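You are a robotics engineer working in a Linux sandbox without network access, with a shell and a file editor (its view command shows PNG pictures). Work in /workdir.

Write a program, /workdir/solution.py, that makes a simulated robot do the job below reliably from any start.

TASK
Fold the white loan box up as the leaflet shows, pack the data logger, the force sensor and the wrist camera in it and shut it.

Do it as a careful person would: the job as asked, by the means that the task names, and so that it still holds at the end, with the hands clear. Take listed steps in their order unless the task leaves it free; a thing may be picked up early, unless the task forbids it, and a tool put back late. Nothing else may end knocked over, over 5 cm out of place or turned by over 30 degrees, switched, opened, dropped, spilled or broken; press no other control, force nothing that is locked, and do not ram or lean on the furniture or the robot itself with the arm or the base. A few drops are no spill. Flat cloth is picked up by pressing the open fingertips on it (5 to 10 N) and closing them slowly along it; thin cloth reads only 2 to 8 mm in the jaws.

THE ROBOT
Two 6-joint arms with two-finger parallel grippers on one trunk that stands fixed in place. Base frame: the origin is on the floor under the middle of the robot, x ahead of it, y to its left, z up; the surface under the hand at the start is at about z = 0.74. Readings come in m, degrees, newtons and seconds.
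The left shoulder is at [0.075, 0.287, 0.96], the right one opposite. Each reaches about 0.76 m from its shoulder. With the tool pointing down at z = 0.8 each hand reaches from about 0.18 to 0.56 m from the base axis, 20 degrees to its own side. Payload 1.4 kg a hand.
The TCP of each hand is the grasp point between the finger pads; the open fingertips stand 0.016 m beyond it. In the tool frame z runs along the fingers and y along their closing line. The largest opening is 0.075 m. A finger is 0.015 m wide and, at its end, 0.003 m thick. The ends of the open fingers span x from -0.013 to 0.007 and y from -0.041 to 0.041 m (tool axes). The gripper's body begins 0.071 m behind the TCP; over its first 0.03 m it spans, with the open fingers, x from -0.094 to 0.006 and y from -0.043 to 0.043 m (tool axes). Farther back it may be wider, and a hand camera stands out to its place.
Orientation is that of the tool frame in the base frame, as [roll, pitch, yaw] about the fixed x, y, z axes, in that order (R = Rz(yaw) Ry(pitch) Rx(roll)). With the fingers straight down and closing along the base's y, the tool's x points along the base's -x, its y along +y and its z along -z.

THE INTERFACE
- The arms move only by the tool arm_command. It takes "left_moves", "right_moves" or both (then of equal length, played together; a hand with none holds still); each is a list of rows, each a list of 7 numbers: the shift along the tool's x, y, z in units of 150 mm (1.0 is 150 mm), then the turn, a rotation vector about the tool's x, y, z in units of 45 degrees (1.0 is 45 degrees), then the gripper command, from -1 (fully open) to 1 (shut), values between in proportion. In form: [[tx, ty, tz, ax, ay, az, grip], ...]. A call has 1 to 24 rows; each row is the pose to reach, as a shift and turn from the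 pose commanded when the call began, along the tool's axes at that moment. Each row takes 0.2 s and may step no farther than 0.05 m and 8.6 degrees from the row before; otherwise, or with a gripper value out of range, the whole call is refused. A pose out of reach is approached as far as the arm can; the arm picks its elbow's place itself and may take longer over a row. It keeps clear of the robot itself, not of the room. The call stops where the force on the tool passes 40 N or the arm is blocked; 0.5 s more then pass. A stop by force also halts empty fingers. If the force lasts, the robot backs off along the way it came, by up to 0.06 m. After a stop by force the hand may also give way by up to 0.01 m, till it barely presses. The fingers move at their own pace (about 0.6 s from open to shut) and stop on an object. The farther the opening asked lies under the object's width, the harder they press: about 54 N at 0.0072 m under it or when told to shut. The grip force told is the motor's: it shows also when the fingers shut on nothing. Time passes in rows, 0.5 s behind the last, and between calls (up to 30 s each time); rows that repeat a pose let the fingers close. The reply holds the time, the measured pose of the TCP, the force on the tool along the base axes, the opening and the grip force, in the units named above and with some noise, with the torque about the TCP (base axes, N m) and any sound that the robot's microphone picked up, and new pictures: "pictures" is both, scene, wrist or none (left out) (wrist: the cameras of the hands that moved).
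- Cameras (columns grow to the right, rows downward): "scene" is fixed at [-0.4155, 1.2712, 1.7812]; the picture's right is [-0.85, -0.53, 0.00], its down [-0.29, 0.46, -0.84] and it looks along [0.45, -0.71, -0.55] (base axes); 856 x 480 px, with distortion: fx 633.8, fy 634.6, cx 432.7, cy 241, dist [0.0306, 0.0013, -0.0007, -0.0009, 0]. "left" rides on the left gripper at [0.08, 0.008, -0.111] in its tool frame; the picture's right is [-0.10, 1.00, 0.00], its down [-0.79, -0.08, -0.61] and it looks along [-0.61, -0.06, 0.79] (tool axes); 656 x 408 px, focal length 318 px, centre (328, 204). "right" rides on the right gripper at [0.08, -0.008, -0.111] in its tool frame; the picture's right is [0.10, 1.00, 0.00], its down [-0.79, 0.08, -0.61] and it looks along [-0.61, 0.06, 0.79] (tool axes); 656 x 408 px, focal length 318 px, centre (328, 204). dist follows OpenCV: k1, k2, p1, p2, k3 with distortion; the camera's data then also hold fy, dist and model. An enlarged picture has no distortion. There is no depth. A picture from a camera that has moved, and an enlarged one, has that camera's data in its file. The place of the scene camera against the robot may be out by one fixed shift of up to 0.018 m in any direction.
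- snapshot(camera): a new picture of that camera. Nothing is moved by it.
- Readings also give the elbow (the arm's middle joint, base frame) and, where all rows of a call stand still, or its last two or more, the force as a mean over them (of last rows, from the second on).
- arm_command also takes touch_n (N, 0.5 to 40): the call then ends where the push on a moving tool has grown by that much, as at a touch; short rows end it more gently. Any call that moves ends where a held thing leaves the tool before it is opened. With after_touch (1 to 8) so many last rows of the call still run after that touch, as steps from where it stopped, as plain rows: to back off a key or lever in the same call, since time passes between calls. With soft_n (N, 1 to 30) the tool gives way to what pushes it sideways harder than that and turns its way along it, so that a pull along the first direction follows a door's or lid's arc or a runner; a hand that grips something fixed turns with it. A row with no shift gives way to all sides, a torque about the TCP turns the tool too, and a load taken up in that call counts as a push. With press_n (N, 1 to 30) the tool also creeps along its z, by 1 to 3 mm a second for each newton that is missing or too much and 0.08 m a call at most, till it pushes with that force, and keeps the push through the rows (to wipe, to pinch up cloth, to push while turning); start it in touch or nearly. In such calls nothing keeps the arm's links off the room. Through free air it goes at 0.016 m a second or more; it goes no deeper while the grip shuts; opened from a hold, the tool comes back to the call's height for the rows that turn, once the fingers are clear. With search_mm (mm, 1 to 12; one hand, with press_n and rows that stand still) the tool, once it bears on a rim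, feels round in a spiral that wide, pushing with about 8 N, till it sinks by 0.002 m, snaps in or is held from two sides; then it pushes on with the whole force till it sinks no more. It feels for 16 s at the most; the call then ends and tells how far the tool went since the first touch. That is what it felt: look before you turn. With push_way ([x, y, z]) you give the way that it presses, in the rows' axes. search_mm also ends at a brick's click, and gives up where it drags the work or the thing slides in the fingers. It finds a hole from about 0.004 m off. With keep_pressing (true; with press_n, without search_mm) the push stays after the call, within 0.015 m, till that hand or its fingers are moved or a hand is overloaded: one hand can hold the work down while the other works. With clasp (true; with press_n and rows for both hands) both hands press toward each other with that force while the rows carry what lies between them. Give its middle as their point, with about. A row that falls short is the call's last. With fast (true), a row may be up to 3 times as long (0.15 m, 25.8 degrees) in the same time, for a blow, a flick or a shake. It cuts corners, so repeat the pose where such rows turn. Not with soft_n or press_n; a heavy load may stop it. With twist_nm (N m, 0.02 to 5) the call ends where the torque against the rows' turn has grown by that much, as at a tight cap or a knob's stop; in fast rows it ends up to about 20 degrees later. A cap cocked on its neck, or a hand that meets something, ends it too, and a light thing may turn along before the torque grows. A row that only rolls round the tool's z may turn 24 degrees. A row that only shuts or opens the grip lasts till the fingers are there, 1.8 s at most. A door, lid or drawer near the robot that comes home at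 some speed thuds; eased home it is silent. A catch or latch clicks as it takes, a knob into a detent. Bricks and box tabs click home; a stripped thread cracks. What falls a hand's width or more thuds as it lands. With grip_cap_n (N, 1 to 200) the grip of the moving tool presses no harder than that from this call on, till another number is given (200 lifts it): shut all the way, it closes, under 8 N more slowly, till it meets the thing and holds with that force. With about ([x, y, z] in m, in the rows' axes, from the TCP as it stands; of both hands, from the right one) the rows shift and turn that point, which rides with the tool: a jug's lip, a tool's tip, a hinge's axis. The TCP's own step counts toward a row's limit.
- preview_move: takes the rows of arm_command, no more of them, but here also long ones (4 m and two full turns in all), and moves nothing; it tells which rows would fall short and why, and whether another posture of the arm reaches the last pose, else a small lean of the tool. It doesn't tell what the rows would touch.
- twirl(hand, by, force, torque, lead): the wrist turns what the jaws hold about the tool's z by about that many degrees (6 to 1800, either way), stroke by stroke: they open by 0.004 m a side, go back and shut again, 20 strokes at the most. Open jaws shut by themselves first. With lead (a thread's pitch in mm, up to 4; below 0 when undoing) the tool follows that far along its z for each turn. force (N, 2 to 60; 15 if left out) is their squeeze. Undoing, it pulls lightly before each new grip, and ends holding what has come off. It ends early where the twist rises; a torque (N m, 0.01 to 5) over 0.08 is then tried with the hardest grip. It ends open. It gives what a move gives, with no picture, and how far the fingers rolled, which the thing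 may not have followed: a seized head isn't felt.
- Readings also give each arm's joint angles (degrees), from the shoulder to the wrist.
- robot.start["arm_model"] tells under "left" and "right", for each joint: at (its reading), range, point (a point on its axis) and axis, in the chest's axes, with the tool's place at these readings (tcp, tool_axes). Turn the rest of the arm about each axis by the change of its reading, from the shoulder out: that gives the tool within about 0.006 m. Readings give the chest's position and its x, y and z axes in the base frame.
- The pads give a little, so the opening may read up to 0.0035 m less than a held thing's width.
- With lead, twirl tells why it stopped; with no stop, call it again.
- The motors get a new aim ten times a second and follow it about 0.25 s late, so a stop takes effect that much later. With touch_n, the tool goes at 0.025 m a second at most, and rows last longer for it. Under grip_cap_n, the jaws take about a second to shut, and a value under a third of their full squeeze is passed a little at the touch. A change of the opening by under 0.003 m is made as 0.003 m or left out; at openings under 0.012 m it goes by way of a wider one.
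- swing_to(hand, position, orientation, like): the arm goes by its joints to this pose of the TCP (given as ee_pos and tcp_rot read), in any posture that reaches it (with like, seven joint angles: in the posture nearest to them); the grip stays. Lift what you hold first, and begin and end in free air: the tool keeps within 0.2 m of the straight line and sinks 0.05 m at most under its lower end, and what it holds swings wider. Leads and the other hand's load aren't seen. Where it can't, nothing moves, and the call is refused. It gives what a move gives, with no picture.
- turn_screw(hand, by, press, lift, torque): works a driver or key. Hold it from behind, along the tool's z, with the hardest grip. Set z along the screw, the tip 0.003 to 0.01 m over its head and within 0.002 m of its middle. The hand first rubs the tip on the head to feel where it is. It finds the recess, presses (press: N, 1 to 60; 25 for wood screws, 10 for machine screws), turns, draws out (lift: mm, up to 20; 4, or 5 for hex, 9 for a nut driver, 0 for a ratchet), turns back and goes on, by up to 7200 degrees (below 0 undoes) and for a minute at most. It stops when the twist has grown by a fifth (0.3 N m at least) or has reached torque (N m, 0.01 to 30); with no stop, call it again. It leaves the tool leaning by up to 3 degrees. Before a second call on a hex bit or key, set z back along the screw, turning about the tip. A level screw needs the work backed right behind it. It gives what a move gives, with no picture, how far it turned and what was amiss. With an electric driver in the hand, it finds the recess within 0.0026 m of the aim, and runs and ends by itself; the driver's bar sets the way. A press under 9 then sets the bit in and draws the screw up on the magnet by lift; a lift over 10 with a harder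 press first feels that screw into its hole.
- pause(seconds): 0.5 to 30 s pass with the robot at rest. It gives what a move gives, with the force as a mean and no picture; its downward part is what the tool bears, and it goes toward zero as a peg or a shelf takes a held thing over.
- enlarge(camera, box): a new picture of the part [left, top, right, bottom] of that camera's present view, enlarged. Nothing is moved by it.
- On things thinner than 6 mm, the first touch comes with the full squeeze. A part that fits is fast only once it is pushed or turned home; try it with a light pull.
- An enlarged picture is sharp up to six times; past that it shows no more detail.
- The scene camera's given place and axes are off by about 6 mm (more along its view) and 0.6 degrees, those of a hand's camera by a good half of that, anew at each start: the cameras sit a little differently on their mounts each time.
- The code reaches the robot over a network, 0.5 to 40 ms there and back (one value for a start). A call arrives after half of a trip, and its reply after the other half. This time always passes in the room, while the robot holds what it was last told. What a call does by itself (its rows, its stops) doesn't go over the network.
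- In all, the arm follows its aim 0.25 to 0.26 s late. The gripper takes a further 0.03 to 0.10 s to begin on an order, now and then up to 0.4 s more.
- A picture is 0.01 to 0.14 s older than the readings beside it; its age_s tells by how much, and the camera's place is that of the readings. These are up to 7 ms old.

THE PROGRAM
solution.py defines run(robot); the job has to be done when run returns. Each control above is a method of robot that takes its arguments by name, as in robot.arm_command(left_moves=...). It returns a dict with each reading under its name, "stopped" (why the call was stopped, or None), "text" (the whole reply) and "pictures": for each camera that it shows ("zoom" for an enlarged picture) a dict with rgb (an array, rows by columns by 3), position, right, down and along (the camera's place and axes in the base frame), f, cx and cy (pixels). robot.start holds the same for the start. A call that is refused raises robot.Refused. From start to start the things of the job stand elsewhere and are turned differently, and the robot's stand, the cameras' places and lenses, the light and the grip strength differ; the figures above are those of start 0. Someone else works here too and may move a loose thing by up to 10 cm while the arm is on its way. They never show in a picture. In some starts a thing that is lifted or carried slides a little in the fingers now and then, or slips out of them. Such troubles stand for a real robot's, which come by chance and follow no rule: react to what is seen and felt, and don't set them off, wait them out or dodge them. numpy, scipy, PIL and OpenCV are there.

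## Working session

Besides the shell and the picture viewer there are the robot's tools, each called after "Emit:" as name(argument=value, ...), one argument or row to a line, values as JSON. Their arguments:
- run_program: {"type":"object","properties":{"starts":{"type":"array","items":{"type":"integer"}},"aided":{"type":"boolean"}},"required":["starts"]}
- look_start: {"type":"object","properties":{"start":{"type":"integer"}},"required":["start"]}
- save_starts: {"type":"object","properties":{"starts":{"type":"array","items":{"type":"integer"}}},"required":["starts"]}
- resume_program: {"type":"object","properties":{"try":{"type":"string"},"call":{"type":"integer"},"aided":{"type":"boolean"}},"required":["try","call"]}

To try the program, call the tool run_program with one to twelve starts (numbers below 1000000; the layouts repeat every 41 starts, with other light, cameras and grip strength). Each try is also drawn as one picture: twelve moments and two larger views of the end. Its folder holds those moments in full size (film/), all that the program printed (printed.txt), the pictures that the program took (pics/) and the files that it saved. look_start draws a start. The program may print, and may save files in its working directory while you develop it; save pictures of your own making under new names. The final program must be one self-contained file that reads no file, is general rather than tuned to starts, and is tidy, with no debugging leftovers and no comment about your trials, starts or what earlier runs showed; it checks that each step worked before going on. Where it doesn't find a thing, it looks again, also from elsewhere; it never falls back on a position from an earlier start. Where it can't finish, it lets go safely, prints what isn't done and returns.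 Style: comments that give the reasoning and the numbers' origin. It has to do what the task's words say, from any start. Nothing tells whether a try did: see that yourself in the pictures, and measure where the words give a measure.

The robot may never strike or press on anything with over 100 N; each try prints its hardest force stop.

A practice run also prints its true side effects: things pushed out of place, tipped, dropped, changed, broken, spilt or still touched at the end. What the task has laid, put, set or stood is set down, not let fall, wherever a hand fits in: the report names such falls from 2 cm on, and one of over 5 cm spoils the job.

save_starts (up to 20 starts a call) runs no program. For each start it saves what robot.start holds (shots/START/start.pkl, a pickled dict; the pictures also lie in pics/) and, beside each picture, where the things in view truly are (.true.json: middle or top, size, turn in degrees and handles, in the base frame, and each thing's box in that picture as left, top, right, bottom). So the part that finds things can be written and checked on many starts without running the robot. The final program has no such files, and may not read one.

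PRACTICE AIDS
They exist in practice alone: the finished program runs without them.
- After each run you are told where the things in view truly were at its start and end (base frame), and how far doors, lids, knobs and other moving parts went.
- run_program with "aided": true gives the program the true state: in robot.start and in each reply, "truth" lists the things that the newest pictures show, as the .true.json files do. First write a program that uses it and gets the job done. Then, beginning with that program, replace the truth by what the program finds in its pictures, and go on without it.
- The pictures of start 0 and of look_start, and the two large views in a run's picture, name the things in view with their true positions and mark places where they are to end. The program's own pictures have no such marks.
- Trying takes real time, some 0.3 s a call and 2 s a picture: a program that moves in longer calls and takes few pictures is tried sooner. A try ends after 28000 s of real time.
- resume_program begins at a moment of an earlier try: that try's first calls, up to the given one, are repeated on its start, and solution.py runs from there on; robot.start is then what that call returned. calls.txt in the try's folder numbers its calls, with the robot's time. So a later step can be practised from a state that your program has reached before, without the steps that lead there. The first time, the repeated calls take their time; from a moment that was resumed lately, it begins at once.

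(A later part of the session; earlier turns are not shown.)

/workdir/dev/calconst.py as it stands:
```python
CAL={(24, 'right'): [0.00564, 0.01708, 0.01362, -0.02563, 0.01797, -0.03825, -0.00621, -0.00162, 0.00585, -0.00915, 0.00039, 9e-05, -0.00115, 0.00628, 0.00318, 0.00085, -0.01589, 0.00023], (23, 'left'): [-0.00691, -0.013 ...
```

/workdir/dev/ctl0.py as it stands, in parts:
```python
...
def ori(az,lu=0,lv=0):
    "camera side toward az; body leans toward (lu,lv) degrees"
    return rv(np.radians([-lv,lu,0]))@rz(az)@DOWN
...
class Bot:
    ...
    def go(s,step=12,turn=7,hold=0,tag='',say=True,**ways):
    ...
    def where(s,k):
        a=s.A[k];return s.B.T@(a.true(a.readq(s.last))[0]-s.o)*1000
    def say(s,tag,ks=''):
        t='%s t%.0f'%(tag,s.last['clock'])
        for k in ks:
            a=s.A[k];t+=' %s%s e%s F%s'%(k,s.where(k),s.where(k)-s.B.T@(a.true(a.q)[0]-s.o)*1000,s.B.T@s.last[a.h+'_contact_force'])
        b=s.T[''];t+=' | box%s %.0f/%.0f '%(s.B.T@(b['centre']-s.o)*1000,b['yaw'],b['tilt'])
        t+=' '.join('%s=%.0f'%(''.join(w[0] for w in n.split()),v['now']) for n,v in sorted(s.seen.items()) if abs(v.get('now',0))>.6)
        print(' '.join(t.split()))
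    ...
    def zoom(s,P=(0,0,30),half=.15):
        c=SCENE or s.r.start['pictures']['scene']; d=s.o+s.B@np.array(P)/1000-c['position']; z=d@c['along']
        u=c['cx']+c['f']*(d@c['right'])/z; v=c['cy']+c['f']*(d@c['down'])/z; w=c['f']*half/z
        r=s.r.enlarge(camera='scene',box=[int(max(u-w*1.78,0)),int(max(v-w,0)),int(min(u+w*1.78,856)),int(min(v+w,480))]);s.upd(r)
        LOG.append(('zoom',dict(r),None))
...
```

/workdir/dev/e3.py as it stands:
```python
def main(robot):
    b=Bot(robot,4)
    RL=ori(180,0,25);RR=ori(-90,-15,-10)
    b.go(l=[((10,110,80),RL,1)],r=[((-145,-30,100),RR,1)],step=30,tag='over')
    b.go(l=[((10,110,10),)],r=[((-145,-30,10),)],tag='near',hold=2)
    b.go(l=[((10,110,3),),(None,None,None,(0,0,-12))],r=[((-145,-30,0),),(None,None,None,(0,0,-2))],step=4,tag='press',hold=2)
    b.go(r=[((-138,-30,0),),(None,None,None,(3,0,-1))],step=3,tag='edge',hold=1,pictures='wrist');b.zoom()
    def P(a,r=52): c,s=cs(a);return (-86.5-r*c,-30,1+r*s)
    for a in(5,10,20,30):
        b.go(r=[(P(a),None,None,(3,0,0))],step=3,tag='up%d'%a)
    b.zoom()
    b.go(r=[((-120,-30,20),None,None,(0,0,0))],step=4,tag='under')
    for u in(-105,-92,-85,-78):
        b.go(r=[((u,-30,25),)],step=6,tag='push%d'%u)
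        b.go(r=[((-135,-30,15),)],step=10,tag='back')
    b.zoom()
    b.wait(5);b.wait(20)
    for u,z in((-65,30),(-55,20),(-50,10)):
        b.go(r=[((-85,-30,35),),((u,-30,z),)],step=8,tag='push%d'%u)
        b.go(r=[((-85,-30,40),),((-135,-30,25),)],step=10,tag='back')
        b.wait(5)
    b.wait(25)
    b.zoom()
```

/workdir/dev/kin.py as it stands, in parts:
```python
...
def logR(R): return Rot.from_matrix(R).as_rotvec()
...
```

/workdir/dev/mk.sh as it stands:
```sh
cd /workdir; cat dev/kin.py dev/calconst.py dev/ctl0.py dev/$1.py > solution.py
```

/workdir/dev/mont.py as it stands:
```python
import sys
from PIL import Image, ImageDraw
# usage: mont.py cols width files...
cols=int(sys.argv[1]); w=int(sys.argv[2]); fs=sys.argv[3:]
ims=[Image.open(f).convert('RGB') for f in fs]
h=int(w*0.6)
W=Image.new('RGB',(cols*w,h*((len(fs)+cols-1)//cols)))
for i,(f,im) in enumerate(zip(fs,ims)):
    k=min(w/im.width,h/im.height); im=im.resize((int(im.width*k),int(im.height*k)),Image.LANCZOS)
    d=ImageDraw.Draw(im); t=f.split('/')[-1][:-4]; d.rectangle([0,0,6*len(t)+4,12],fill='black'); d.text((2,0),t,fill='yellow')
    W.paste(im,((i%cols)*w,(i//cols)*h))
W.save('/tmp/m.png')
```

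Emit:
run_program(
  starts=[4],
  aided=true,
)

```text
start 4: the program ran to its end; ended at 5 s after 2 calls; force stops 0; side effects: none; picture: runs/007_start4/film.png
truly, at the start (base frame, m): white loan box middle [0.369, 0.035, 0.741], turned 4.0 degrees; data logger middle [0.492, -0.329, 0.75], turned -32.0 degrees; white loan box inside top [0.369, 0.036, 0.743], turned 4.0 degrees; force sensor middle [0.393, -0.226, 0.75], turned -33.0 degrees; wrist camera middle [0.626, -0.217, 0.75], turned 170.0 degrees; white loan box back wall middle [0.362, 0.141, 0.741], turned to -0.0 degrees (shut 90.0, open 0.0); white loan box left side middle [0.258, 0.028, 0.741], turned to 0.0 degrees (shut 90.0, open 0.0); white loan box left back ear middle [0.252, 0.133, 0.741], turned to 0.0 degrees (shut 90.0, open 0.0); white loan box front wall middle [0.376, -0.071, 0.741], turned to -0.0 degrees (shut 90.0, open 0.0); white loan box right side middle [0.48, 0.042, 0.741], turned to 0.0 degrees (shut 90.0, open 0.0); white loan box left front ear middle [0.265, -0.079, 0.741], turned to -0.0 degrees (shut 90.0, open 0.0); white loan box right back ear middle [0.473, 0.147, 0.741], turned to 0.0 degrees (shut 90.0, open 0.0); white loan box lid middle [0.356, 0.242, 0.741], turned to 0.0 degrees (shut 90.0, open 0.0); white loan box wall top middle [0.377, -0.099, 0.741], turned to -0.0 degrees (shut 90.0, open 0.0); white loan box left lid wing middle [0.255, 0.238, 0.741], turned to 0.0 degrees (shut 90.0, open 0.0); white loan box inner wall middle [0.379, -0.127, 0.741], turned to 0.0 degrees (shut 90.0, open 0.0)
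truly, at the end (base frame, m): white loan box middle [0.369, 0.035, 0.741], turned 4.0 degrees; data logger middle [0.492, -0.329, 0.75], turned -32.0 degrees; white loan box inside top [0.369, 0.036, 0.743], turned 4.0 degrees; force sensor middle [0.393, -0.226, 0.75], turned -33.0 degrees; white loan box back wall middle [0.362, 0.141, 0.741], turned to -0.0 degrees (shut 90.0, open 0.0); white loan box left side middle [0.258, 0.028, 0.741], turned to 0.0 degrees (shut 90.0, open 0.0); white loan box lid middle [0.356, 0.242, 0.741], turned to 0.0 degrees (shut 90.0, open 0.0); white loan box left front ear middle [0.265, -0.079, 0.741], turned to -0.0 degrees (shut 90.0, open 0.0); white loan box right back ear middle [0.473, 0.147, 0.741], turned to 0.0 degrees (shut 90.0, open 0.0); white loan box left back ear middle [0.252, 0.133, 0.741], turned to 0.0 degrees (shut 90.0, open 0.0); white loan box right lid wing middle [0.456, 0.251, 0.741], turned to 0.0 degrees (shut 90.0, open 0.0); white loan box left lid wing middle [0.255, 0.238, 0.741], turned to 0.0 degrees (shut 90.0, open 0.0); white loan box right side middle [0.48, 0.042, 0.741], turned to 0.0 degrees (shut 90.0, open 0.0); white loan box front wall middle [0.376, -0.071, 0.741], turned to -0.0 degrees (shut 90.0, open 0.0); white loan box wall top middle [0.377, -0.099, 0.741], turned to -0.0 degrees (shut 90.0, open 0.0); white loan box lid flap middle [0.35, 0.338, 0.741], turned to 0.0 degrees (shut 90.0, open 0.0)
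truly, parts that move: white loan box back wall turns from 90 (shut) to 0 (open) degrees: -0 at the start, -0 to -0 on the way, -0 at the end; white loan box left side turns from 90 (shut) to 0 (open) degrees: 0 at the start, 0 to 0 on the way, 0 at the end; white loan box left back ear turns from 90 (shut) to 0 (open) degrees: 0 at the start, 0 to 0 on the way, 0 at the end; white loan box front wall turns from 90 (shut) to 0 (open) degrees: -0 at the start, -0 to -0 on the way, -0 at the end; white loan box right side turns from 90 (shut) to 0 (open) degrees: 0 at the start, 0 to 0 on the way, 0 at the end; white loan box left front ear turns from 90 (shut) to 0 (open) degrees: -0 at the start, -0 to -0 on the way, -0 at the end; white loan box right back ear turns from 90 (shut) to 0 (open) degrees: 0 at the start, 0 to 0 on the way, 0 at the end; white loan box lid turns from 90 (shut) to 0 (open) degrees: 0 at the start, 0 to 0 on the way, 0 at the end
over t4 l[ 7.1 113. 76. ] e[-2.9 3. -4. ] F[-0.9 -0. 1.3] r[-148.7 -37.3 96.7] e[-3.7 -7.3 -3.3] F[ 1. -0.2 0.5] | box[0. 0. 1.] 4/0
  !! near ["right hand out of reach, approached as far as the arm can: row 5 (row 5: the arm would meet the robot's body; short by 0.014 m and 0.0 degrees)"]
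near t5 l[ 4. 111.9 33.7] e[-6. 1.9 23.7] F[ 0.1 -0.3 0.7] r[-146.2 -34.8 54.1] e[-1.2 -4.8 44.1] F[-0.5 -0.6 1.4] | box[0. 0. 1.] 4/0
halted
```

```bash
cd /workdir; cat > /tmp/a.py <<'E'
import pickle,numpy as np,cv2
np.set_printoptions(precision=3,suppress=True)
c=pickle.load(open('/workdir/shots/0/start.pkl','rb'))['pictures']['scene']
def ray(u,v):
    x,y=cv2.undistortPoints(np.array([[[u,v]]],float),np.array([[c['f'],0,c['cx']],[0,c['fy'],c['cy']],[0,0,1]]),c['dist'])[0,0]
    return c['along']+x*c['right']+y*c['down']
for n,u,v,z in(('FL',406,342,.893),('FLb',406,361,.85),('FLb',406,361,.84),('BL',503,378,.893),('BR',635,203,.893),('mast',572,271,.893),('lbase',477,322,.893),('rbase',566,208,.893)):
    d=ray(u,v);print(n,c['position']+d*(z-c['position'][2])/d[2])
E
python3 /tmp/a.py
cat > dev/e4.py <<'E'
def main(robot):
    b=Bot(robot,4)
    b.go(l=[((0,330,200),ori(180),1)],r=[((0,-100,200),ori(180),1)],step=30,tag='over')
    a=b.A['r'];p0,R0=a.cmd
    def row(p,R): return [float(x) for x in (*(R0.T@(np.array(p)-p0)/.15),*(np.degrees(logR(R0.T@R))/45),1)]
    for y in(-0.02,-0.2):
      for R,n in((ori(180),'cam180'),(ori(-90),'cam-90'),(ori(110),'cam110'),(ori(-90,-15),'cam-90 lean'),(ori(180,-20),'180 lean')):
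        o=[]
        for z in(.70,.76,.80,.86,.95):
            lo,hi=0.05,.36;why=''
            for i in range(7):
                x=(lo+hi)/2;t=robot.preview_move(right_moves=[row((.38,y,z),R),row((x,y,z),R)])['text']
                if 'every' in t:hi=x
                else:lo=x;why=t.split('(row')[1][4:26]
            o.append('%.2f:%.3f %s'%(z,hi,'body' if 'meet' in why else why[:8]))
        print(y,n,' | '.join(o))
E
sh dev/mk.sh e4
```

```text
FL [0.151 0.476 0.893]
FLb [0.146 0.485 0.85 ]
FLb [0.152 0.477 0.84 ]
BL [-0.063  0.46   0.893]
BR [-0.07  -0.338  0.893]
mast [-0.043  0.061  0.893]
lbase [0.058 0.344 0.893]
rbase [ 0.083 -0.21   0.893]
```

Emit:
run_program(
  starts=[4],
  aided=true,
)

```text
start 4: the program ran to its end; ended at 9 s after 351 calls; force stops 0; side effects: none; picture: runs/008_start4/film.png
truly, at the start (base frame, m): white loan box middle [0.369, 0.035, 0.741], turned 4.0 degrees; data logger middle [0.492, -0.329, 0.75], turned -32.0 degrees; white loan box inside top [0.369, 0.036, 0.743], turned 4.0 degrees; force sensor middle [0.393, -0.226, 0.75], turned -33.0 degrees; wrist camera middle [0.626, -0.217, 0.75], turned 170.0 degrees; white loan box back wall middle [0.362, 0.141, 0.741], turned to -0.0 degrees (shut 90.0, open 0.0); white loan box left side middle [0.258, 0.028, 0.741], turned to 0.0 degrees (shut 90.0, open 0.0); white loan box left back ear middle [0.252, 0.133, 0.741], turned to 0.0 degrees (shut 90.0, open 0.0); white loan box front wall middle [0.376, -0.071, 0.741], turned to -0.0 degrees (shut 90.0, open 0.0); white loan box right side middle [0.48, 0.042, 0.741], turned to 0.0 degrees (shut 90.0, open 0.0); white loan box left front ear middle [0.265, -0.079, 0.741], turned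 to -0.0 degrees (shut 90.0, open 0.0); white loan box right back ear middle [0.473, 0.147, 0.741], turned to 0.0 degrees (shut 90.0, open 0.0); white loan box lid middle [0.356, 0.242, 0.741], turned to 0.0 degrees (shut 90.0, open 0.0); white loan box wall top middle [0.377, -0.099, 0.741], turned to -0.0 degrees (shut 90.0, open 0.0); white loan box left lid wing middle [0.255, 0.238, 0.741], turned to 0.0 degrees (shut 90.0, open 0.0); white loan box inner wall middle [0.379, -0.127, 0.741], turned to 0.0 degrees (shut 90.0, open 0.0)
truly, at the end (base frame, m): white loan box middle [0.369, 0.035, 0.741], turned 4.0 degrees; data logger middle [0.492, -0.329, 0.75], turned -32.0 degrees; white loan box inside top [0.369, 0.036, 0.743], turned 4.0 degrees; force sensor middle [0.393, -0.226, 0.75], turned -33.0 degrees; wrist camera middle [0.626, -0.217, 0.75], turned 170.0 degrees; white loan box front wall middle [0.376, -0.071, 0.741], turned to -0.0 degrees (shut 90.0, open 0.0); white loan box lid flap middle [0.35, 0.338, 0.741], turned to 0.0 degrees (shut 90.0, open 0.0); white loan box wall top middle [0.377, -0.099, 0.741], turned to -0.0 degrees (shut 90.0, open 0.0); white loan box inner wall middle [0.379, -0.127, 0.741], turned to 0.0 degrees (shut 90.0, open 0.0); white loan box left front ear middle [0.265, -0.079, 0.741], turned to -0.0 degrees (shut 90.0, open 0.0); white loan box right front ear middle [0.486, -0.066, 0.741], turned to -0.0 degrees (shut 90.0, open 0.0); white loan box lid middle [0.356, 0.242, 0.741], turned to 0.0 degrees (shut 90.0, open 0.0); white loan box left side middle [0.258, 0.028, 0.741], turned to 0.0 degrees (shut 90.0, open 0.0); white loan box right side middle [0.48, 0.042, 0.741], turned to 0.0 degrees (shut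 90.0, open 0.0); white loan box left lid wing middle [0.255, 0.238, 0.741], turned to 0.0 degrees (shut 90.0, open 0.0); white loan box right lid wing middle [0.456, 0.251, 0.741], turned to 0.0 degrees (shut 90.0, open 0.0)
truly, parts that move: white loan box back wall turns from 90 (shut) to 0 (open) degrees: -0 at the start, -0 to -0 on the way, -0 at the end; white loan box left side turns from 90 (shut) to 0 (open) degrees: 0 at the start, 0 to 0 on the way, 0 at the end; white loan box left back ear turns from 90 (shut) to 0 (open) degrees: 0 at the start, 0 to 0 on the way, 0 at the end; white loan box front wall turns from 90 (shut) to 0 (open) degrees: -0 at the start, -0 to -0 on the way, -0 at the end; white loan box right side turns from 90 (shut) to 0 (open) degrees: 0 at the start, 0 to 0 on the way, 0 at the end; white loan box left front ear turns from 90 (shut) to 0 (open) degrees: -0 at the start, -0 to -0 on the way, -0 at the end; white loan box right back ear turns from 90 (shut) to 0 (open) degrees: 0 at the start, 0 to 0 on the way, 0 at the end; white loan box lid turns from 90 (shut) to 0 (open) degrees: 0 at the start, 0 to 0 on the way, 0 at the end
over t3 l[ -2.6 331.3 198.7] e[-2.6 1.3 -1.3] F[-3.6 -0.3 -0.7] r[ -0.4 -100.2 200.2] e[-0.4 -0.2 0.2] F[-2.6 -2.5 -1.9] | box[0. 0. 1.] 4/0
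-0.02 cam180 0.70:0.266 body | 0.76:0.171 body | 0.80:0.171 body | 0.86:0.169 body | 0.95:0.077 body
-0.02 cam-90 0.70:0.193 body | 0.76:0.205 body | 0.80:0.188 body | 0.86:0.169 body | 0.95:0.052 
-0.02 cam110 0.70:0.253 joint 6  | 0.76:0.253 joint 6  | 0.80:0.253 joint 6  | 0.86:0.253 joint 6  | 0.95:0.253 joint 6 
-0.02 cam-90 lean 0.70:0.234 body | 0.76:0.227 body | 0.80:0.222 body | 0.86:0.166 body | 0.95:0.072 body
-0.02 180 lean 0.70:0.292 body | 0.76:0.297 body | 0.80:0.190 body | 0.86:0.169 body | 0.95:0.113 body
-0.2 cam180 0.70:0.266 body | 0.76:0.193 body | 0.80:0.169 body | 0.86:0.169 body | 0.95:0.052 
-0.2 cam-90 0.70:0.193 body | 0.76:0.205 body | 0.80:0.188 body | 0.86:0.169 body | 0.95:0.065 body
-0.2 cam110 0.70:0.217 body | 0.76:0.203 body | 0.80:0.188 body | 0.86:0.169 body | 0.95:0.096 joint 4,
-0.2 cam-90 lean 0.70:0.234 body | 0.76:0.227 body | 0.80:0.222 body | 0.86:0.166 body | 0.95:0.103 body
-0.2 180 lean 0.70:0.290 body | 0.76:0.299 body | 0.80:0.229 body | 0.86:0.169 body | 0.95:0.052
```

```bash
cd /workdir
sed -i 's/RR=ori(-90,-15,-10)/RR=ori(-90,-3,-15)/' dev/e3.py; sh dev/mk.sh e3
```

```text
(no output)
```

Emit:
run_program(
  starts=[4],
  aided=true,
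)

```text
start 4: the program ran to its end; ended at 6 s after 2 calls; force stops 0; side effects: none; picture: runs/009_start4/film.png
truly, at the start (base frame, m): white loan box middle [0.369, 0.035, 0.741], turned 4.0 degrees; data logger middle [0.492, -0.329, 0.75], turned -32.0 degrees; white loan box inside top [0.369, 0.036, 0.743], turned 4.0 degrees; force sensor middle [0.393, -0.226, 0.75], turned -33.0 degrees; wrist camera middle [0.626, -0.217, 0.75], turned 170.0 degrees; white loan box back wall middle [0.362, 0.141, 0.741], turned to -0.0 degrees (shut 90.0, open 0.0); white loan box left side middle [0.258, 0.028, 0.741], turned to 0.0 degrees (shut 90.0, open 0.0); white loan box left back ear middle [0.252, 0.133, 0.741], turned to 0.0 degrees (shut 90.0, open 0.0); white loan box front wall middle [0.376, -0.071, 0.741], turned to -0.0 degrees (shut 90.0, open 0.0); white loan box right side middle [0.48, 0.042, 0.741], turned to 0.0 degrees (shut 90.0, open 0.0); white loan box left front ear middle [0.265, -0.079, 0.741], turned to -0.0 degrees (shut 90.0, open 0.0); white loan box right back ear middle [0.473, 0.147, 0.741], turned to 0.0 degrees (shut 90.0, open 0.0); white loan box lid middle [0.356, 0.242, 0.741], turned to 0.0 degrees (shut 90.0, open 0.0); white loan box wall top middle [0.377, -0.099, 0.741], turned to -0.0 degrees (shut 90.0, open 0.0); white loan box left lid wing middle [0.255, 0.238, 0.741], turned to 0.0 degrees (shut 90.0, open 0.0); white loan box inner wall middle [0.379, -0.127, 0.741], turned to 0.0 degrees (shut 90.0, open 0.0)
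truly, at the end (base frame, m): white loan box middle [0.369, 0.035, 0.741], turned 4.0 degrees; data logger middle [0.492, -0.329, 0.75], turned -32.0 degrees; white loan box inside top [0.369, 0.036, 0.743], turned 4.0 degrees; force sensor middle [0.393, -0.226, 0.75], turned -33.0 degrees; white loan box back wall middle [0.362, 0.141, 0.741], turned to -0.0 degrees (shut 90.0, open 0.0); white loan box left side middle [0.258, 0.028, 0.741], turned to 0.0 degrees (shut 90.0, open 0.0); white loan box left front ear middle [0.265, -0.079, 0.741], turned to -0.0 degrees (shut 90.0, open 0.0); white loan box lid middle [0.356, 0.242, 0.741], turned to 0.0 degrees (shut 90.0, open 0.0); white loan box right back ear middle [0.473, 0.147, 0.741], turned to 0.0 degrees (shut 90.0, open 0.0); white loan box left back ear middle [0.252, 0.133, 0.741], turned to 0.0 degrees (shut 90.0, open 0.0); white loan box right lid wing middle [0.456, 0.251, 0.741], turned to 0.0 degrees (shut 90.0, open 0.0); white loan box left lid wing middle [0.255, 0.238, 0.741], turned to 0.0 degrees (shut 90.0, open 0.0); white loan box right side middle [0.48, 0.042, 0.741], turned to 0.0 degrees (shut 90.0, open 0.0); white loan box front wall middle [0.376, -0.071, 0.741], turned to -0.0 degrees (shut 90.0, open 0.0); white loan box wall top middle [0.377, -0.099, 0.741], turned to -0.0 degrees (shut 90.0, open 0.0); white loan box lid flap middle [0.35, 0.338, 0.741], turned to 0.0 degrees (shut 90.0, open 0.0)
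truly, parts that move: white loan box back wall turns from 90 (shut) to 0 (open) degrees: -0 at the start, -0 to -0 on the way, -0 at the end; white loan box left side turns from 90 (shut) to 0 (open) degrees: 0 at the start, 0 to 0 on the way, 0 at the end; white loan box left back ear turns from 90 (shut) to 0 (open) degrees: 0 at the start, 0 to 0 on the way, 0 at the end; white loan box front wall turns from 90 (shut) to 0 (open) degrees: -0 at the start, -0 to -0 on the way, -0 at the end; white loan box right side turns from 90 (shut) to 0 (open) degrees: 0 at the start, 0 to 0 on the way, 0 at the end; white loan box left front ear turns from 90 (shut) to 0 (open) degrees: -0 at the start, -0 to -0 on the way, -0 at the end; white loan box right back ear turns from 90 (shut) to 0 (open) degrees: 0 at the start, 0 to 0 on the way, 0 at the end; white loan box lid turns from 90 (shut) to 0 (open) degrees: 0 at the start, 0 to 0 on the way, 0 at the end
over t4 l[ 7.2 112.3 76.2] e[-2.8 2.3 -3.8] F[-0.9 -0. 1.3] r[-148.6 -36. 96.6] e[-3.6 -6. -3.4] F[ 1.1 -0.2 0.5] | box[0. 0. 1.] 4/0
  !! near ["right hand out of reach, approached as far as the arm can: row 8 (row 8: the arm would meet the robot's body; short by 0.012 m and 0.0 degrees)"]
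near t6 l[ 5.2 110.7 6.8] e[-4.8 0.7 -3.2] F[ 0.2 -0.3 0.6] r[-147.7 -32.9 17.3] e[-2.7 -2.9 7.3] F[-0.2 -0.4 1.5] | box[0. 0. 1.] 4/0
halted
```

```bash
cd /workdir; d=$(ls -d runs/* | tail -1); cat $d/printed.txt | head -24; python3 dev/mont.py 3 600 $d/pics/*zoom.png $(ls $d/pics/*right.png | tail -1)
```

```text
over t4 l[ 7.2 112.3 76.2] e[-2.8 2.3 -3.8] F[-0.9 -0. 1.3] r[-148.6 -36. 96.6] e[-3.6 -6. -3.4] F[ 1.1 -0.2 0.5] | box[0. 0. 1.] 4/0
  !! near ["right hand out of reach, approached as far as the arm can: row 8 (row 8: the arm would meet the robot's body; short by 0.012 m and 0.0 degrees)"]
near t6 l[ 5.2 110.7 6.8] e[-4.8 0.7 -3.2] F[ 0.2 -0.3 0.6] r[-147.7 -32.9 17.3] e[-2.7 -2.9 7.3] F[-0.2 -0.4 1.5] | box[0. 0. 1.] 4/0
halted
Traceback (most recent call last):
  File "/workdir/dev/mont.py", line 5, in <module>
    ims=[Image.open(f).convert('RGB') for f in fs]
         ~~~~~~~~~~^^^
    fp = builtins.open(filename, "rb")
FileNotFoundError: [Errno 2] No such file or directory: 'runs/009_start4/pics/*zoom.png'
```

View /tmp/m.png

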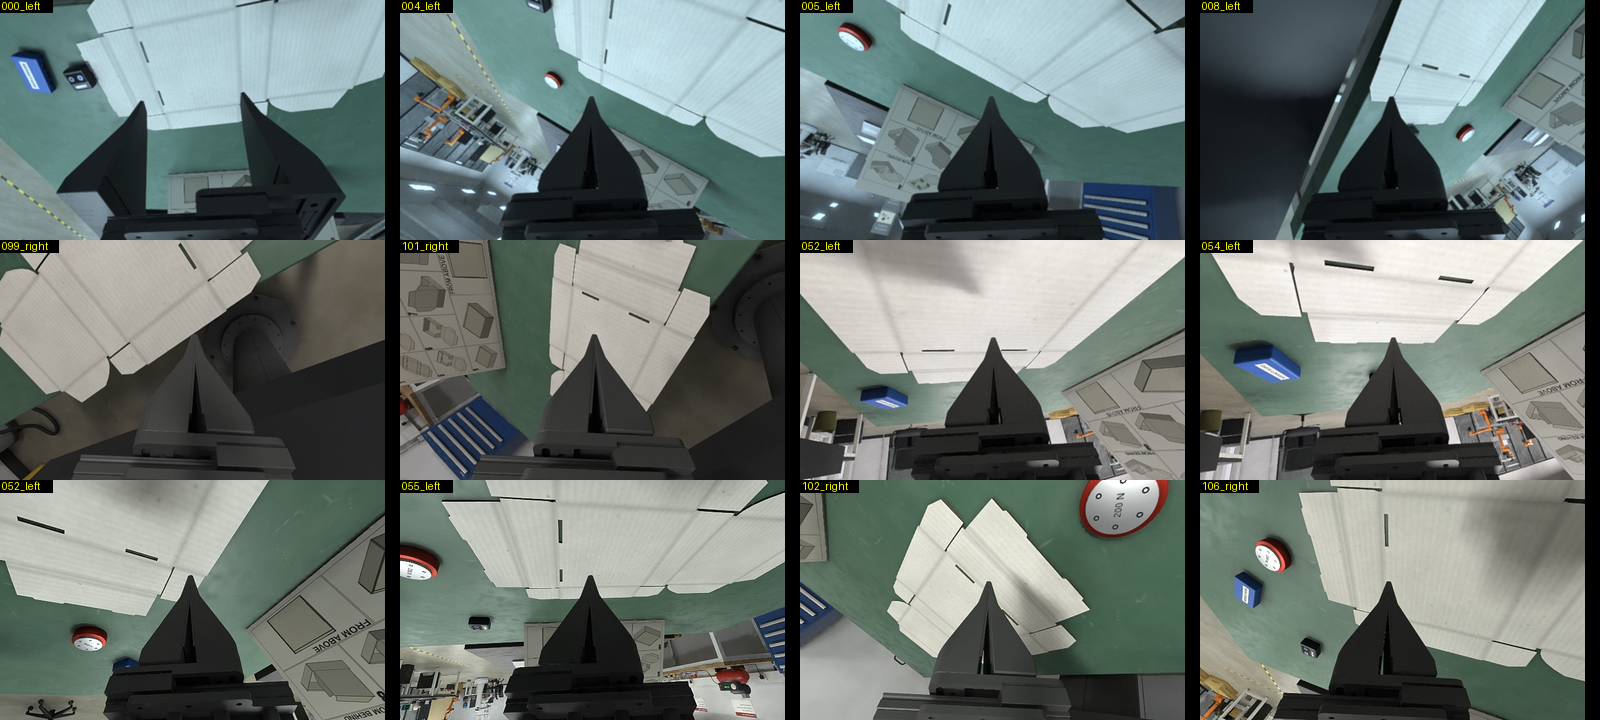

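```bash
cd /workdir; sed -i 's/Bot(robot,4)/Bot(robot,23)/; s/RR=ori(-90,-3,-15)/RR=ori(-90,-5,-15)/' dev/e3.py; sh dev/mk.sh e3
cat > dev/last.sh <<'E'
cd /workdir; d=$(ls -d runs/* | tail -1); rm -f /tmp/m.png; python3 dev/mont.py ${1:-3} ${2:-560} $(ls $d/pics/*.png | grep -v /000_); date
E
```

```text
(no output)
```

Emit:
run_program(
  starts=[23],
  aided=true,
)

```text
start 23: the program ran to its end; ended at 115 s after 33 calls; force stops 0; side effects: loan box back is still touched; picture: runs/010_start23/film.png
truly, at the start (base frame, m): white loan box middle [0.402, 0.118, 0.741], turned 7.0 degrees; data logger middle [0.292, -0.13, 0.75], turned -66.0 degrees; white loan box inside top [0.402, 0.12, 0.743], turned 7.0 degrees; force sensor middle [0.478, -0.267, 0.75], turned 37.0 degrees; wrist camera middle [0.465, -0.187, 0.75], turned -157.0 degrees; white loan box inner wall middle [0.421, -0.042, 0.741], turned to 0.0 degrees (shut 90.0, open 0.0); white loan box left side middle [0.292, 0.105, 0.741], turned to 0.0 degrees (shut 90.0, open 0.0); white loan box wall top middle [0.418, -0.015, 0.741], turned to -0.0 degrees (shut 90.0, open 0.0); white loan box left front ear middle [0.304, -0.001, 0.741], turned to -0.0 degrees (shut 90.0, open 0.0); white loan box left back ear middle [0.28, 0.21, 0.741], turned to 0.0 degrees (shut 90.0, open 0.0); white loan box front wall middle [0.415, 0.013, 0.741], turned to -0.0 degrees (shut 90.0, open 0.0); white loan box back wall middle [0.39, 0.224, 0.741], turned to -0.0 degrees (shut 90.0, open 0.0); white loan box left lid wing middle [0.278, 0.315, 0.741], turned to 0.0 degrees (shut 90.0, open 0.0); white loan box right front ear middle [0.525, 0.024, 0.741], turned to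 -0.0 degrees (shut 90.0, open 0.0); white loan box lid middle [0.378, 0.324, 0.741], turned to 0.0 degrees (shut 90.0, open 0.0); white loan box right side middle [0.513, 0.131, 0.741], turned to 0.0 degrees (shut 90.0, open 0.0)
truly, at the end (base frame, m): white loan box middle [0.402, 0.118, 0.742], turned 7.0 degrees; data logger middle [0.292, -0.13, 0.75], turned -66.0 degrees; white loan box inside top [0.402, 0.12, 0.743], turned 7.0 degrees; force sensor middle [0.478, -0.267, 0.75], turned 37.0 degrees; wrist camera middle [0.465, -0.187, 0.75], turned -157.0 degrees; white loan box back wall middle [0.39, 0.223, 0.741], turned to -0.0 degrees (shut 90.0, open 0.0); white loan box left side middle [0.292, 0.105, 0.742], turned to 1.3 degrees (shut 90.0, open 0.0); white loan box left front ear middle [0.304, -0.002, 0.742], turned to -0.0 degrees (shut 90.0, open 0.0); white loan box lid middle [0.378, 0.324, 0.742], turned to 0.1 degrees (shut 90.0, open 0.0); white loan box right back ear middle [0.5, 0.236, 0.742], turned to 1.2 degrees (shut 90.0, open 0.0); white loan box left back ear middle [0.28, 0.21, 0.743], turned to 1.2 degrees (shut 90.0, open 0.0); white loan box right lid wing middle [0.478, 0.339, 0.742], turned to 0.0 degrees (shut 90.0, open 0.0); white loan box left lid wing middle [0.278, 0.315, 0.742], turned to 0.0 degrees (shut 90.0, open 0.0); white loan box front wall middle [0.415, 0.012, 0.742], turned to -0.0 degrees (shut 90.0, open 0.0); white loan box right side middle [0.513, 0.131, 0.742], turned to 0.0 degrees (shut 90.0, open 0.0); white loan box wall top middle [0.418, -0.015, 0.741], turned to 0.0 degrees (shut 90.0, open 0.0)
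truly, parts that move: white loan box inner wall turns from 90 (shut) to 0 (open) degrees: 0 at the start, 0 to 0 on the way, 0 at the end; white loan box left side turns from 90 (shut) to 0 (open) degrees: 0 at the start, 0 to 1.4 on the way, 1.3 at the end; white loan box wall top turns from 90 (shut) to 0 (open) degrees: -0 at the start, -0 to -0 on the way, 0 at the end; white loan box left front ear turns from 90 (shut) to 0 (open) degrees: -0 at the start, -0 to -0 on the way, -0 at the end; white loan box left back ear turns from 90 (shut) to 0 (open) degrees: 0 at the start, 0 to 1.8 on the way, 1.2 at the end; white loan box front wall turns from 90 (shut) to 0 (open) degrees: -0 at the start, -0 to -0 on the way, -0 at the end; white loan box back wall turns from 90 (shut) to 0 (open) degrees: -0 at the start, -0 to 2 on the way, -0 at the end; white loan box left lid wing turns from 90 (shut) to 0 (open) degrees: 0 at the start, 0 to 0 on the way, 0 at the end
.4 1.7] r[-148. -33.8 6.8] e[-3. -3.8 -3.2] F[-0.4 -0.3 0.9] | box[0. 0. 1.] 7/0
press t8 l[ 2.2 111.6 0.1] e[-7.8 1.6 -2.9] F[ 1.6 1.3 14.8] r[-147.9 -33.4 -0. ] e[-2.9 -3.4 -0. ] F[ 0.7 -0.1 8.5] | box[0. 0. 1.] 7/0
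edge t10 r[-137.1 -36.9 0.7] e[ 0.9 -6.9 0.7] F[-2.6 -1.8 2.1] | box[0. 0. 1.] 7/0
up5 t11 r[-134.3 -35.7 4. ] e[ 4. -5.7 -1.6] F[-1.9 0.8 -2.2] | box[0. 0. 2.] 7/0 ls=1
up10 t12 r[-134.1 -36.1 8. ] e[ 3.6 -6.1 -2. ] F[-2.1 0.4 -2.3] | box[0. 0. 4.] 7/2 bw=2 lbe=2 ls=1 rbe=2
up20 t13 r[-124.7 -29.9 21. ] e[10.7 0.1 2.2] F[-0.2 0.6 -2. ] | box[0. 0. 2.] 7/0 lbe=1 ls=1 rbe=1
up30 t14 r[-120.3 -29.4 29.1] e[11.3 0.6 2.1] F[ 0.3 0.5 -2.2] | box[0. 0. 2.] 7/0 lbe=1 ls=1 rbe=1
under t16 r[-117.2 -25.8 20.6] e[2.8 4.2 0.6] F[-2.4 -1.8 1.3] | box[0. 0. 2.] 7/0 lbe=1 ls=1 rbe=1
push-105 t17 r[-104.6 -28.9 25.1] e[0.4 1.1 0.1] F[-2.7 -2.2 1. ] | box[0. 0. 2.] 7/0 lbe=1 ls=1 rbe=1
back t18 r[-137.2 -33. 11.5] e[-2.2 -3. -3.5] F[ 1.8 2. -1.1] | box[0. 0. 2.] 7/0 lbe=1 ls=1 rbe=1
push-92 t20 r[-91.9 -28.2 24.5] e[ 0.1 1.8 -0.5] F[-1.6 -3.8 -0.2] | box[0. 0. 2.] 7/0 lbe=1 ls=1 rbe=1
back t22 r[-138.3 -33.1 11.1] e[-3.3 -3.1 -3.9] F[ 2.6 1.4 -0.5] | box[0. 0. 2.] 7/0 lbe=1 ls=1 rbe=1
push-85 t24 r[-84.6 -29.2 25.1] e[0.4 0.8 0.1] F[-2. -2.7 -0.5] | box[0. 0. 2.] 7/0 lbe=1 ls=1 rbe=1
back t26 r[-136.8 -32.3 11.4] e[-1.8 -2.3 -3.6] F[ 1.6 2.9 -0.7] | box[0. 0. 2.] 7/0 lbe=1 ls=1 rbe=1
push-78 t29 r[-78.2 -28.4 25.8] e[-0.2 1.6 0.8] F[-2.8 -2.6 0.4] | box[0. 0. 2.] 7/0 lbe=1 ls=1 rbe=1
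back t30 r[-137.8 -33.3 11.6] e[-2.8 -3.3 -3.4] F[ 1. 2.8 -1.5] | box[0. 0. 2.] 7/0 lbe=1 ls=1 rbe=1
wait t36 | box[0. 0. 2.] 7/0 lbe=1 ls=1 rbe=1
wait t57 | box[0. 0. 2.] 7/0 lbe=1 ls=1 rbe=1
push-65 t59 r[-65.2 -30.4 30. ] e[-0.2 -0.4 -0. ] F[-2.3 -1.6 0.3] | box[0. 0. 2.] 7/0 lbe=1 ls=1 rbe=1
back t62 r[-137.5 -33.2 21.2] e[-2.5 -3.2 -3.8] F[ 1.5 2.4 -0.8] | box[0. 0. 2.] 7/0 lbe=1 ls=1 rbe=1
wait t67 | box[0. 0. 2.] 7/0 lbe=1 ls=1 rbe=1
push-55 t70 r[-54.8 -29.6 19.6] e[ 0.2 0.4 -0.4] F[-1.6 -2. 0.8] | box[0. 0. 2.] 7/0 lbe=1 ls=1 rbe=1
back t72 r[-137.5 -33.4 20.9] e[-2.5 -3.4 -4.1] F[ 2.2 2.9 -1.4] | box[0. 0. 2.] 7/0 lbe=1 ls=1 rbe=1
wait t78 | box[0. 0. 2.] 7/0 lbe=1 ls=1 rbe=1
push-50 t81 r[-50.6 -31.7 8.1] e[-0.6 -1.7 -1.9] F[-2.1 -2.8 1.2] | box[0. 0. 2.] 7/0 lbe=1 ls=1 rbe=1
back t84 r[-136.5 -32.4 22.3] e[-1.5 -2.4 -2.7] F[ 2.5 2.1 -1.3] | box[0. 0. 2.] 7/0 lbe=1 ls=1 rbe=1
wait t90 | box[0. 0. 2.] 7/0 lbe=1 ls=1 rbe=1
wait t115 | box[0. 0. 2.] 7/0 lbe=1 ls=1 rbe=1
```

```bash
cd /workdir; sed -i 's/(10,110,/(0,45,/g; s/RL=ori(180,0,25)/RL=ori(150,0,30)/' dev/e3.py; sed -i "s/    b.go(r=\[((-120,-30,20)/    if b.T['left side']['now']<10: raise Halt\n&/" dev/e3.py; sed -i "s/step=10,tag='back')/step=10,say=False);b.say('back')/" dev/e3.py; sh dev/mk.sh e3
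```

```text
(no output)
```

Emit:
run_program(
  starts=[23],
  aided=true,
)

```text
start 23: the program ran to its end; ended at 15 s after 10 calls; force stops 0; side effects: loan box is still touched; picture: runs/011_start23/film.png
truly, at the start (base frame, m): white loan box middle [0.402, 0.118, 0.741], turned 7.0 degrees; data logger middle [0.292, -0.13, 0.75], turned -66.0 degrees; white loan box inside top [0.402, 0.12, 0.743], turned 7.0 degrees; force sensor middle [0.478, -0.267, 0.75], turned 37.0 degrees; wrist camera middle [0.465, -0.187, 0.75], turned -157.0 degrees; white loan box inner wall middle [0.421, -0.042, 0.741], turned to 0.0 degrees (shut 90.0, open 0.0); white loan box left side middle [0.292, 0.105, 0.741], turned to 0.0 degrees (shut 90.0, open 0.0); white loan box wall top middle [0.418, -0.015, 0.741], turned to -0.0 degrees (shut 90.0, open 0.0); white loan box left front ear middle [0.304, -0.001, 0.741], turned to -0.0 degrees (shut 90.0, open 0.0); white loan box left back ear middle [0.28, 0.21, 0.741], turned to 0.0 degrees (shut 90.0, open 0.0); white loan box front wall middle [0.415, 0.013, 0.741], turned to -0.0 degrees (shut 90.0, open 0.0); white loan box back wall middle [0.39, 0.224, 0.741], turned to -0.0 degrees (shut 90.0, open 0.0); white loan box left lid wing middle [0.278, 0.315, 0.741], turned to 0.0 degrees (shut 90.0, open 0.0); white loan box right front ear middle [0.525, 0.024, 0.741], turned to -0.0 degrees (shut 90.0, open 0.0); white loan box lid middle [0.378, 0.324, 0.741], turned to 0.0 degrees (shut 90.0, open 0.0); white loan box right side middle [0.513, 0.131, 0.741], turned to 0.0 degrees (shut 90.0, open 0.0)
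truly, at the end (base frame, m): white loan box middle [0.402, 0.118, 0.741], turned 7.0 degrees; data logger middle [0.292, -0.13, 0.75], turned -66.0 degrees; white loan box inside top [0.402, 0.12, 0.743], turned 7.0 degrees; force sensor middle [0.478, -0.267, 0.75], turned 37.0 degrees; wrist camera middle [0.465, -0.187, 0.75], turned -157.0 degrees; white loan box back wall middle [0.39, 0.224, 0.741], turned to 0.0 degrees (shut 90.0, open 0.0); white loan box left side middle [0.292, 0.105, 0.742], turned to 1.0 degrees (shut 90.0, open 0.0); white loan box left front ear middle [0.304, -0.002, 0.742], turned to -0.0 degrees (shut 90.0, open 0.0); white loan box left back ear middle [0.28, 0.21, 0.742], turned to 0.0 degrees (shut 90.0, open 0.0); white loan box right back ear middle [0.5, 0.236, 0.741], turned to 0.0 degrees (shut 90.0, open 0.0); white loan box right side middle [0.513, 0.131, 0.741], turned to 0.0 degrees (shut 90.0, open 0.0); white loan box front wall middle [0.415, 0.012, 0.742], turned to -0.0 degrees (shut 90.0, open 0.0); white loan box lid middle [0.378, 0.324, 0.741], turned to -0.0 degrees (shut 90.0, open 0.0); white loan box wall top middle [0.418, -0.015, 0.742], turned to -0.0 degrees (shut 90.0, open 0.0); white loan box inner wall middle [0.421, -0.042, 0.742], turned to -0.0 degrees (shut 90.0, open 0.0); white loan box left lid wing middle [0.278, 0.315, 0.741], turned to 0.0 degrees (shut 90.0, open 0.0)
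truly, parts that move: white loan box inner wall turns from 90 (shut) to 0 (open) degrees: 0 at the start, 0 to 0 on the way, -0 at the end; white loan box left side turns from 90 (shut) to 0 (open) degrees: 0 at the start, 0 to 1 on the way, 1 at the end; white loan box wall top turns from 90 (shut) to 0 (open) degrees: -0 at the start, -0 to -0 on the way, -0 at the end; white loan box left front ear turns from 90 (shut) to 0 (open) degrees: -0 at the start, -0 to -0 on the way, -0 at the end; white loan box left back ear turns from 90 (shut) to 0 (open) degrees: 0 at the start, 0 to 0 on the way, 0 at the end; white loan box front wall turns from 90 (shut) to 0 (open) degrees: -0 at the start, -0 to -0 on the way, -0 at the end; white loan box back wall turns from 90 (shut) to 0 (open) degrees: -0 at the start, -0 to -0 on the way, 0 at the end; white loan box left lid wing turns from 90 (shut) to 0 (open) degrees: 0 at the start, 0 to 0 on the way, 0 at the end
over t4 l[-2.4 47.4 76.4] e[-2.4 2.4 -3.6] F[-1.7 -0.2 1.2] r[-146.3 -31.8 98.7] e[-1.3 -1.8 -1.3] F[-1.3 -1.7 -0.4] | box[0. 0. 1.] 7/0
near t6 l[-3.9 45.3 7.1] e[-3.9 0.3 -2.9] F[-0.6 -1.3 1.7] r[-147.9 -33.1 6.6] e[-2.9 -3.1 -3.4] F[-0.3 -0.3 0.9] | box[0. 0. 1.] 7/0
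press t8 l[-4.6 46.3 1.1] e[-4.6 1.3 -1.9] F[ 1.5 1.8 16.9] r[-147.9 -32.6 -0.1] e[-2.9 -2.6 -0.1] F[ 0. -1.6 7.9] | box[0. 0. 1.] 7/0
edge t10 r[-138.3 -36. 0.6] e[-0.3 -6. 0.6] F[-3.4 -2.6 2.7] | box[0. 0. 1.] 7/0
up5 t11 r[-134.2 -35.7 4. ] e[ 4.1 -5.7 -1.5] F[-1.2 0.4 -2.5] | box[0. 0. 1.] 7/0 ls=1
up10 t12 r[-129.9 -33.7 12. ] e[ 7.9 -3.7 1.9] F[-0.3 -0.2 -2. ] | box[0. 0. 1.] 7/0 ls=1
up20 t13 r[-123.4 -29.7 20.6] e[12. 0.3 1.9] F[-0.6 0.1 -1.7] | box[0. 0. 1.] 7/0 ls=1
up30 t14 r[-120.4 -29.7 29.1] e[11.1 0.3 2.1] F[-0.2 -0.1 -1.6] | box[0. 0. 1.] 7/0 ls=1
halted
```

```bash
cd /workdir; cat > dev/e5.py <<'E'
def main(robot):
    b=Bot(robot,23)
    RL=ori(150,0,35)
    b.go(l=[((0,55,80),RL,1)],r=[((-135,-130,100),ori(-90),1)],step=30,say=False)
    b.go(l=[((0,55,10),)],say=False)
    b.go(l=[((0,55,3),),(None,None,None,(0,0,-15))],step=4,tag='press',hold=2)
    def attempt(name,E,n,R,g,f,part,ax=0):
        E=np.array(E,float);n=np.array(n,float);up=np.array([0,0,1.])
        o=np.zeros(3) if g==1 else R[:,1]*np.sign(R[:,1]@n)*37.5*(1-g)/2
        b.go(r=[(E-12*n+o+25*up,R,g,(0,0,0)),(E-12*n+o+6*up,)],step=20,say=False)
        b.go(r=[(E-12*n+o+up,),(E-2*n+o+up,),(None,None,None,f*n)],step=3,say=False)
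        t=name+' '
        for z in(1,3,5,8,12):
            b.go(r=[(E-2*n+o+up*z,)],step=1,say=False);w=b.where('r')-o-E
            t+=' [%.1f %.1f F%.0f,%.0f a%.1f]'%(w@n,w[2],n@b.B.T@b.last['right_contact_force'],b.last['right_contact_force'][2],sum(b.T[p]['now'] for p in part))
            if w@n>9:break
        print(t);b.zoom(E,.07)
        b.go(r=[(E-15*n+o+10*up,None,None,(0,0,0)),(E-15*n+o+40*up,)],say=False);b.say('  after')
    F=['inner wall','wall top','front wall']
    attempt('front closed vertical 6N',(0,-182.6,0),(0,1,0),ori(180,0,-3),1,6,F)
    attempt('side closed 8N',(-135.7,-40,0),(1,0,0),ori(-90,-3,0),1,8,['left side'])
    attempt('side open 5N',(-135.7,-50,0),(1,0,0),ori(-90,-12,0),-1,5,['left side'])
    attempt('ear open 5N lean 30',(-108,-136.8,0),(0,1,0),ori(180,0,-30),-1,5,['left front ear','left side'])
    attempt('front open 5N lean 30',(0,-182.6,0),(0,1,0),ori(180,0,-30),-1,5,F)
E
sh dev/mk.sh e5
```

```text
(no output)
```

Emit:
run_program(
  starts=[23],
  aided=true,
)

```text
start 23: the program ran to its end; ended at 48 s after 32 calls; force stops 0; side effects: loan box is still touched; picture: runs/012_start23/film.png
truly, at the start (base frame, m): white loan box middle [0.402, 0.118, 0.741], turned 7.0 degrees; data logger middle [0.292, -0.13, 0.75], turned -66.0 degrees; white loan box inside top [0.402, 0.12, 0.743], turned 7.0 degrees; force sensor middle [0.478, -0.267, 0.75], turned 37.0 degrees; wrist camera middle [0.465, -0.187, 0.75], turned -157.0 degrees; white loan box inner wall middle [0.421, -0.042, 0.741], turned to 0.0 degrees (shut 90.0, open 0.0); white loan box left side middle [0.292, 0.105, 0.741], turned to 0.0 degrees (shut 90.0, open 0.0); white loan box wall top middle [0.418, -0.015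, 0.741], turned to -0.0 degrees (shut 90.0, open 0.0); white loan box left front ear middle [0.304, -0.001, 0.741], turned to -0.0 degrees (shut 90.0, open 0.0); white loan box left back ear middle [0.28, 0.21, 0.741], turned to 0.0 degrees (shut 90.0, open 0.0); white loan box front wall middle [0.415, 0.013, 0.741], turned to -0.0 degrees (shut 90.0, open 0.0); white loan box back wall middle [0.39, 0.224, 0.741], turned to -0.0 degrees (shut 90.0, open 0.0); white loan box left lid wing middle [0.278, 0.315, 0.741], turned to 0.0 degrees (shut 90.0, open 0.0); white loan box right front ear middle [0.525, 0.024, 0.741], turned to -0.0 degrees (shut 90.0, open 0.0); white loan box lid middle [0.378, 0.324, 0.741], turned to 0.0 degrees (shut 90.0, open 0.0); white loan box right side middle [0.513, 0.131, 0.741], turned to 0.0 degrees (shut 90.0, open 0.0)
truly, at the end (base frame, m): white loan box middle [0.402, 0.117, 0.741], turned 7.0 degrees; data logger middle [0.292, -0.13, 0.75], turned -66.0 degrees; white loan box inside top [0.402, 0.119, 0.743], turned 7.0 degrees; force sensor middle [0.478, -0.267, 0.75], turned 37.0 degrees; wrist camera middle [0.465, -0.187, 0.75], turned -157.0 degrees; white loan box back wall middle [0.39, 0.223, 0.741], turned to 0.0 degrees (shut 90.0, open 0.0); white loan box inner wall middle [0.421, -0.043, 0.743], turned to 0.3 degrees (shut 90.0, open 0.0); white loan box wall top middle [0.418, -0.016, 0.742], turned to 0.5 degrees (shut 90.0, open 0.0); white loan box front wall middle [0.414, 0.012, 0.742], turned to 0.9 degrees (shut 90.0, open 0.0); white loan box left back ear middle [0.28, 0.209, 0.742], turned to 0.0 degrees (shut 90.0, open 0.0); white loan box right back ear middle [0.5, 0.235, 0.742], turned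 to 0.0 degrees (shut 90.0, open 0.0); white loan box left side middle [0.292, 0.104, 0.741], turned to 0.0 degrees (shut 90.0, open 0.0); white loan box right side middle [0.512, 0.13, 0.742], turned to 0.0 degrees (shut 90.0, open 0.0); white loan box lid middle [0.378, 0.323, 0.742], turned to -0.0 degrees (shut 90.0, open 0.0); white loan box right front ear middle [0.525, 0.023, 0.742], turned to -0.0 degrees (shut 90.0, open 0.0); white loan box left front ear middle [0.304, -0.002, 0.742], turned to -0.0 degrees (shut 90.0, open 0.0)
truly, parts that move: white loan box inner wall turns from 90 (shut) to 0 (open) degrees: 0 at the start, 0 to 0.3 on the way, 0.3 at the end; white loan box left side turns from 90 (shut) to 0 (open) degrees: 0 at the start, 0 to 0 on the way, 0 at the end; white loan box wall top turns from 90 (shut) to 0 (open) degrees: -0 at the start, -0 to 0.5 on the way, 0.5 at the end; white loan box left front ear turns from 90 (shut) to 0 (open) degrees: -0 at the start, -0 to -0 on the way, -0 at the end; white loan box left back ear turns from 90 (shut) to 0 (open) degrees: 0 at the start, 0 to 0 on the way, 0 at the end; white loan box front wall turns from 90 (shut) to 0 (open) degrees: -0 at the start, -0 to 1.2 on the way, 0.9 at the end; white loan box back wall turns from 90 (shut) to 0 (open) degrees: -0 at the start, -0 to -0 on the way, 0 at the end; white loan box left lid wing turns from 90 (shut) to 0 (open) degrees: 0 at the start, 0 to 0 on the way, -0 at the end
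press t7 l[-4. 56.7 0.9] e[-4. 1.7 -2.1] F[-0.3 2.5 18.7] | box[0. 0. 1.] 7/0
front closed vertical 6N  [28.6 8.9 F-1,0 a0.0]
after t15 | box[0. 0. 1.] 7/0
side closed 8N  [35.9 12.6 F-1,0 a0.0]
after t22 | box[0. 0. 1.] 7/0
side open 5N  [17.7 8.5 F-2,1 a0.0]
after t28 | box[0. 0. 1.] 7/0
ear open 5N lean 30  [11.9 7.3 F-2,1 a0.0]
after t36 | box[-0.1 -1. 1. ] 7/0
front open 5N lean 30  [3.8 2.7 F-3,2 a0.0] [4.1 4.0 F-3,-0 a0.0] [4.0 6.1 F-3,-2 a0.6] [4.1 7.4 F-3,-2 a1.6] [15.4 16.6 F-0,-2 a1.7]
after t48 | box[-0.1 -1. 1. ] 7/0 fw=1
```

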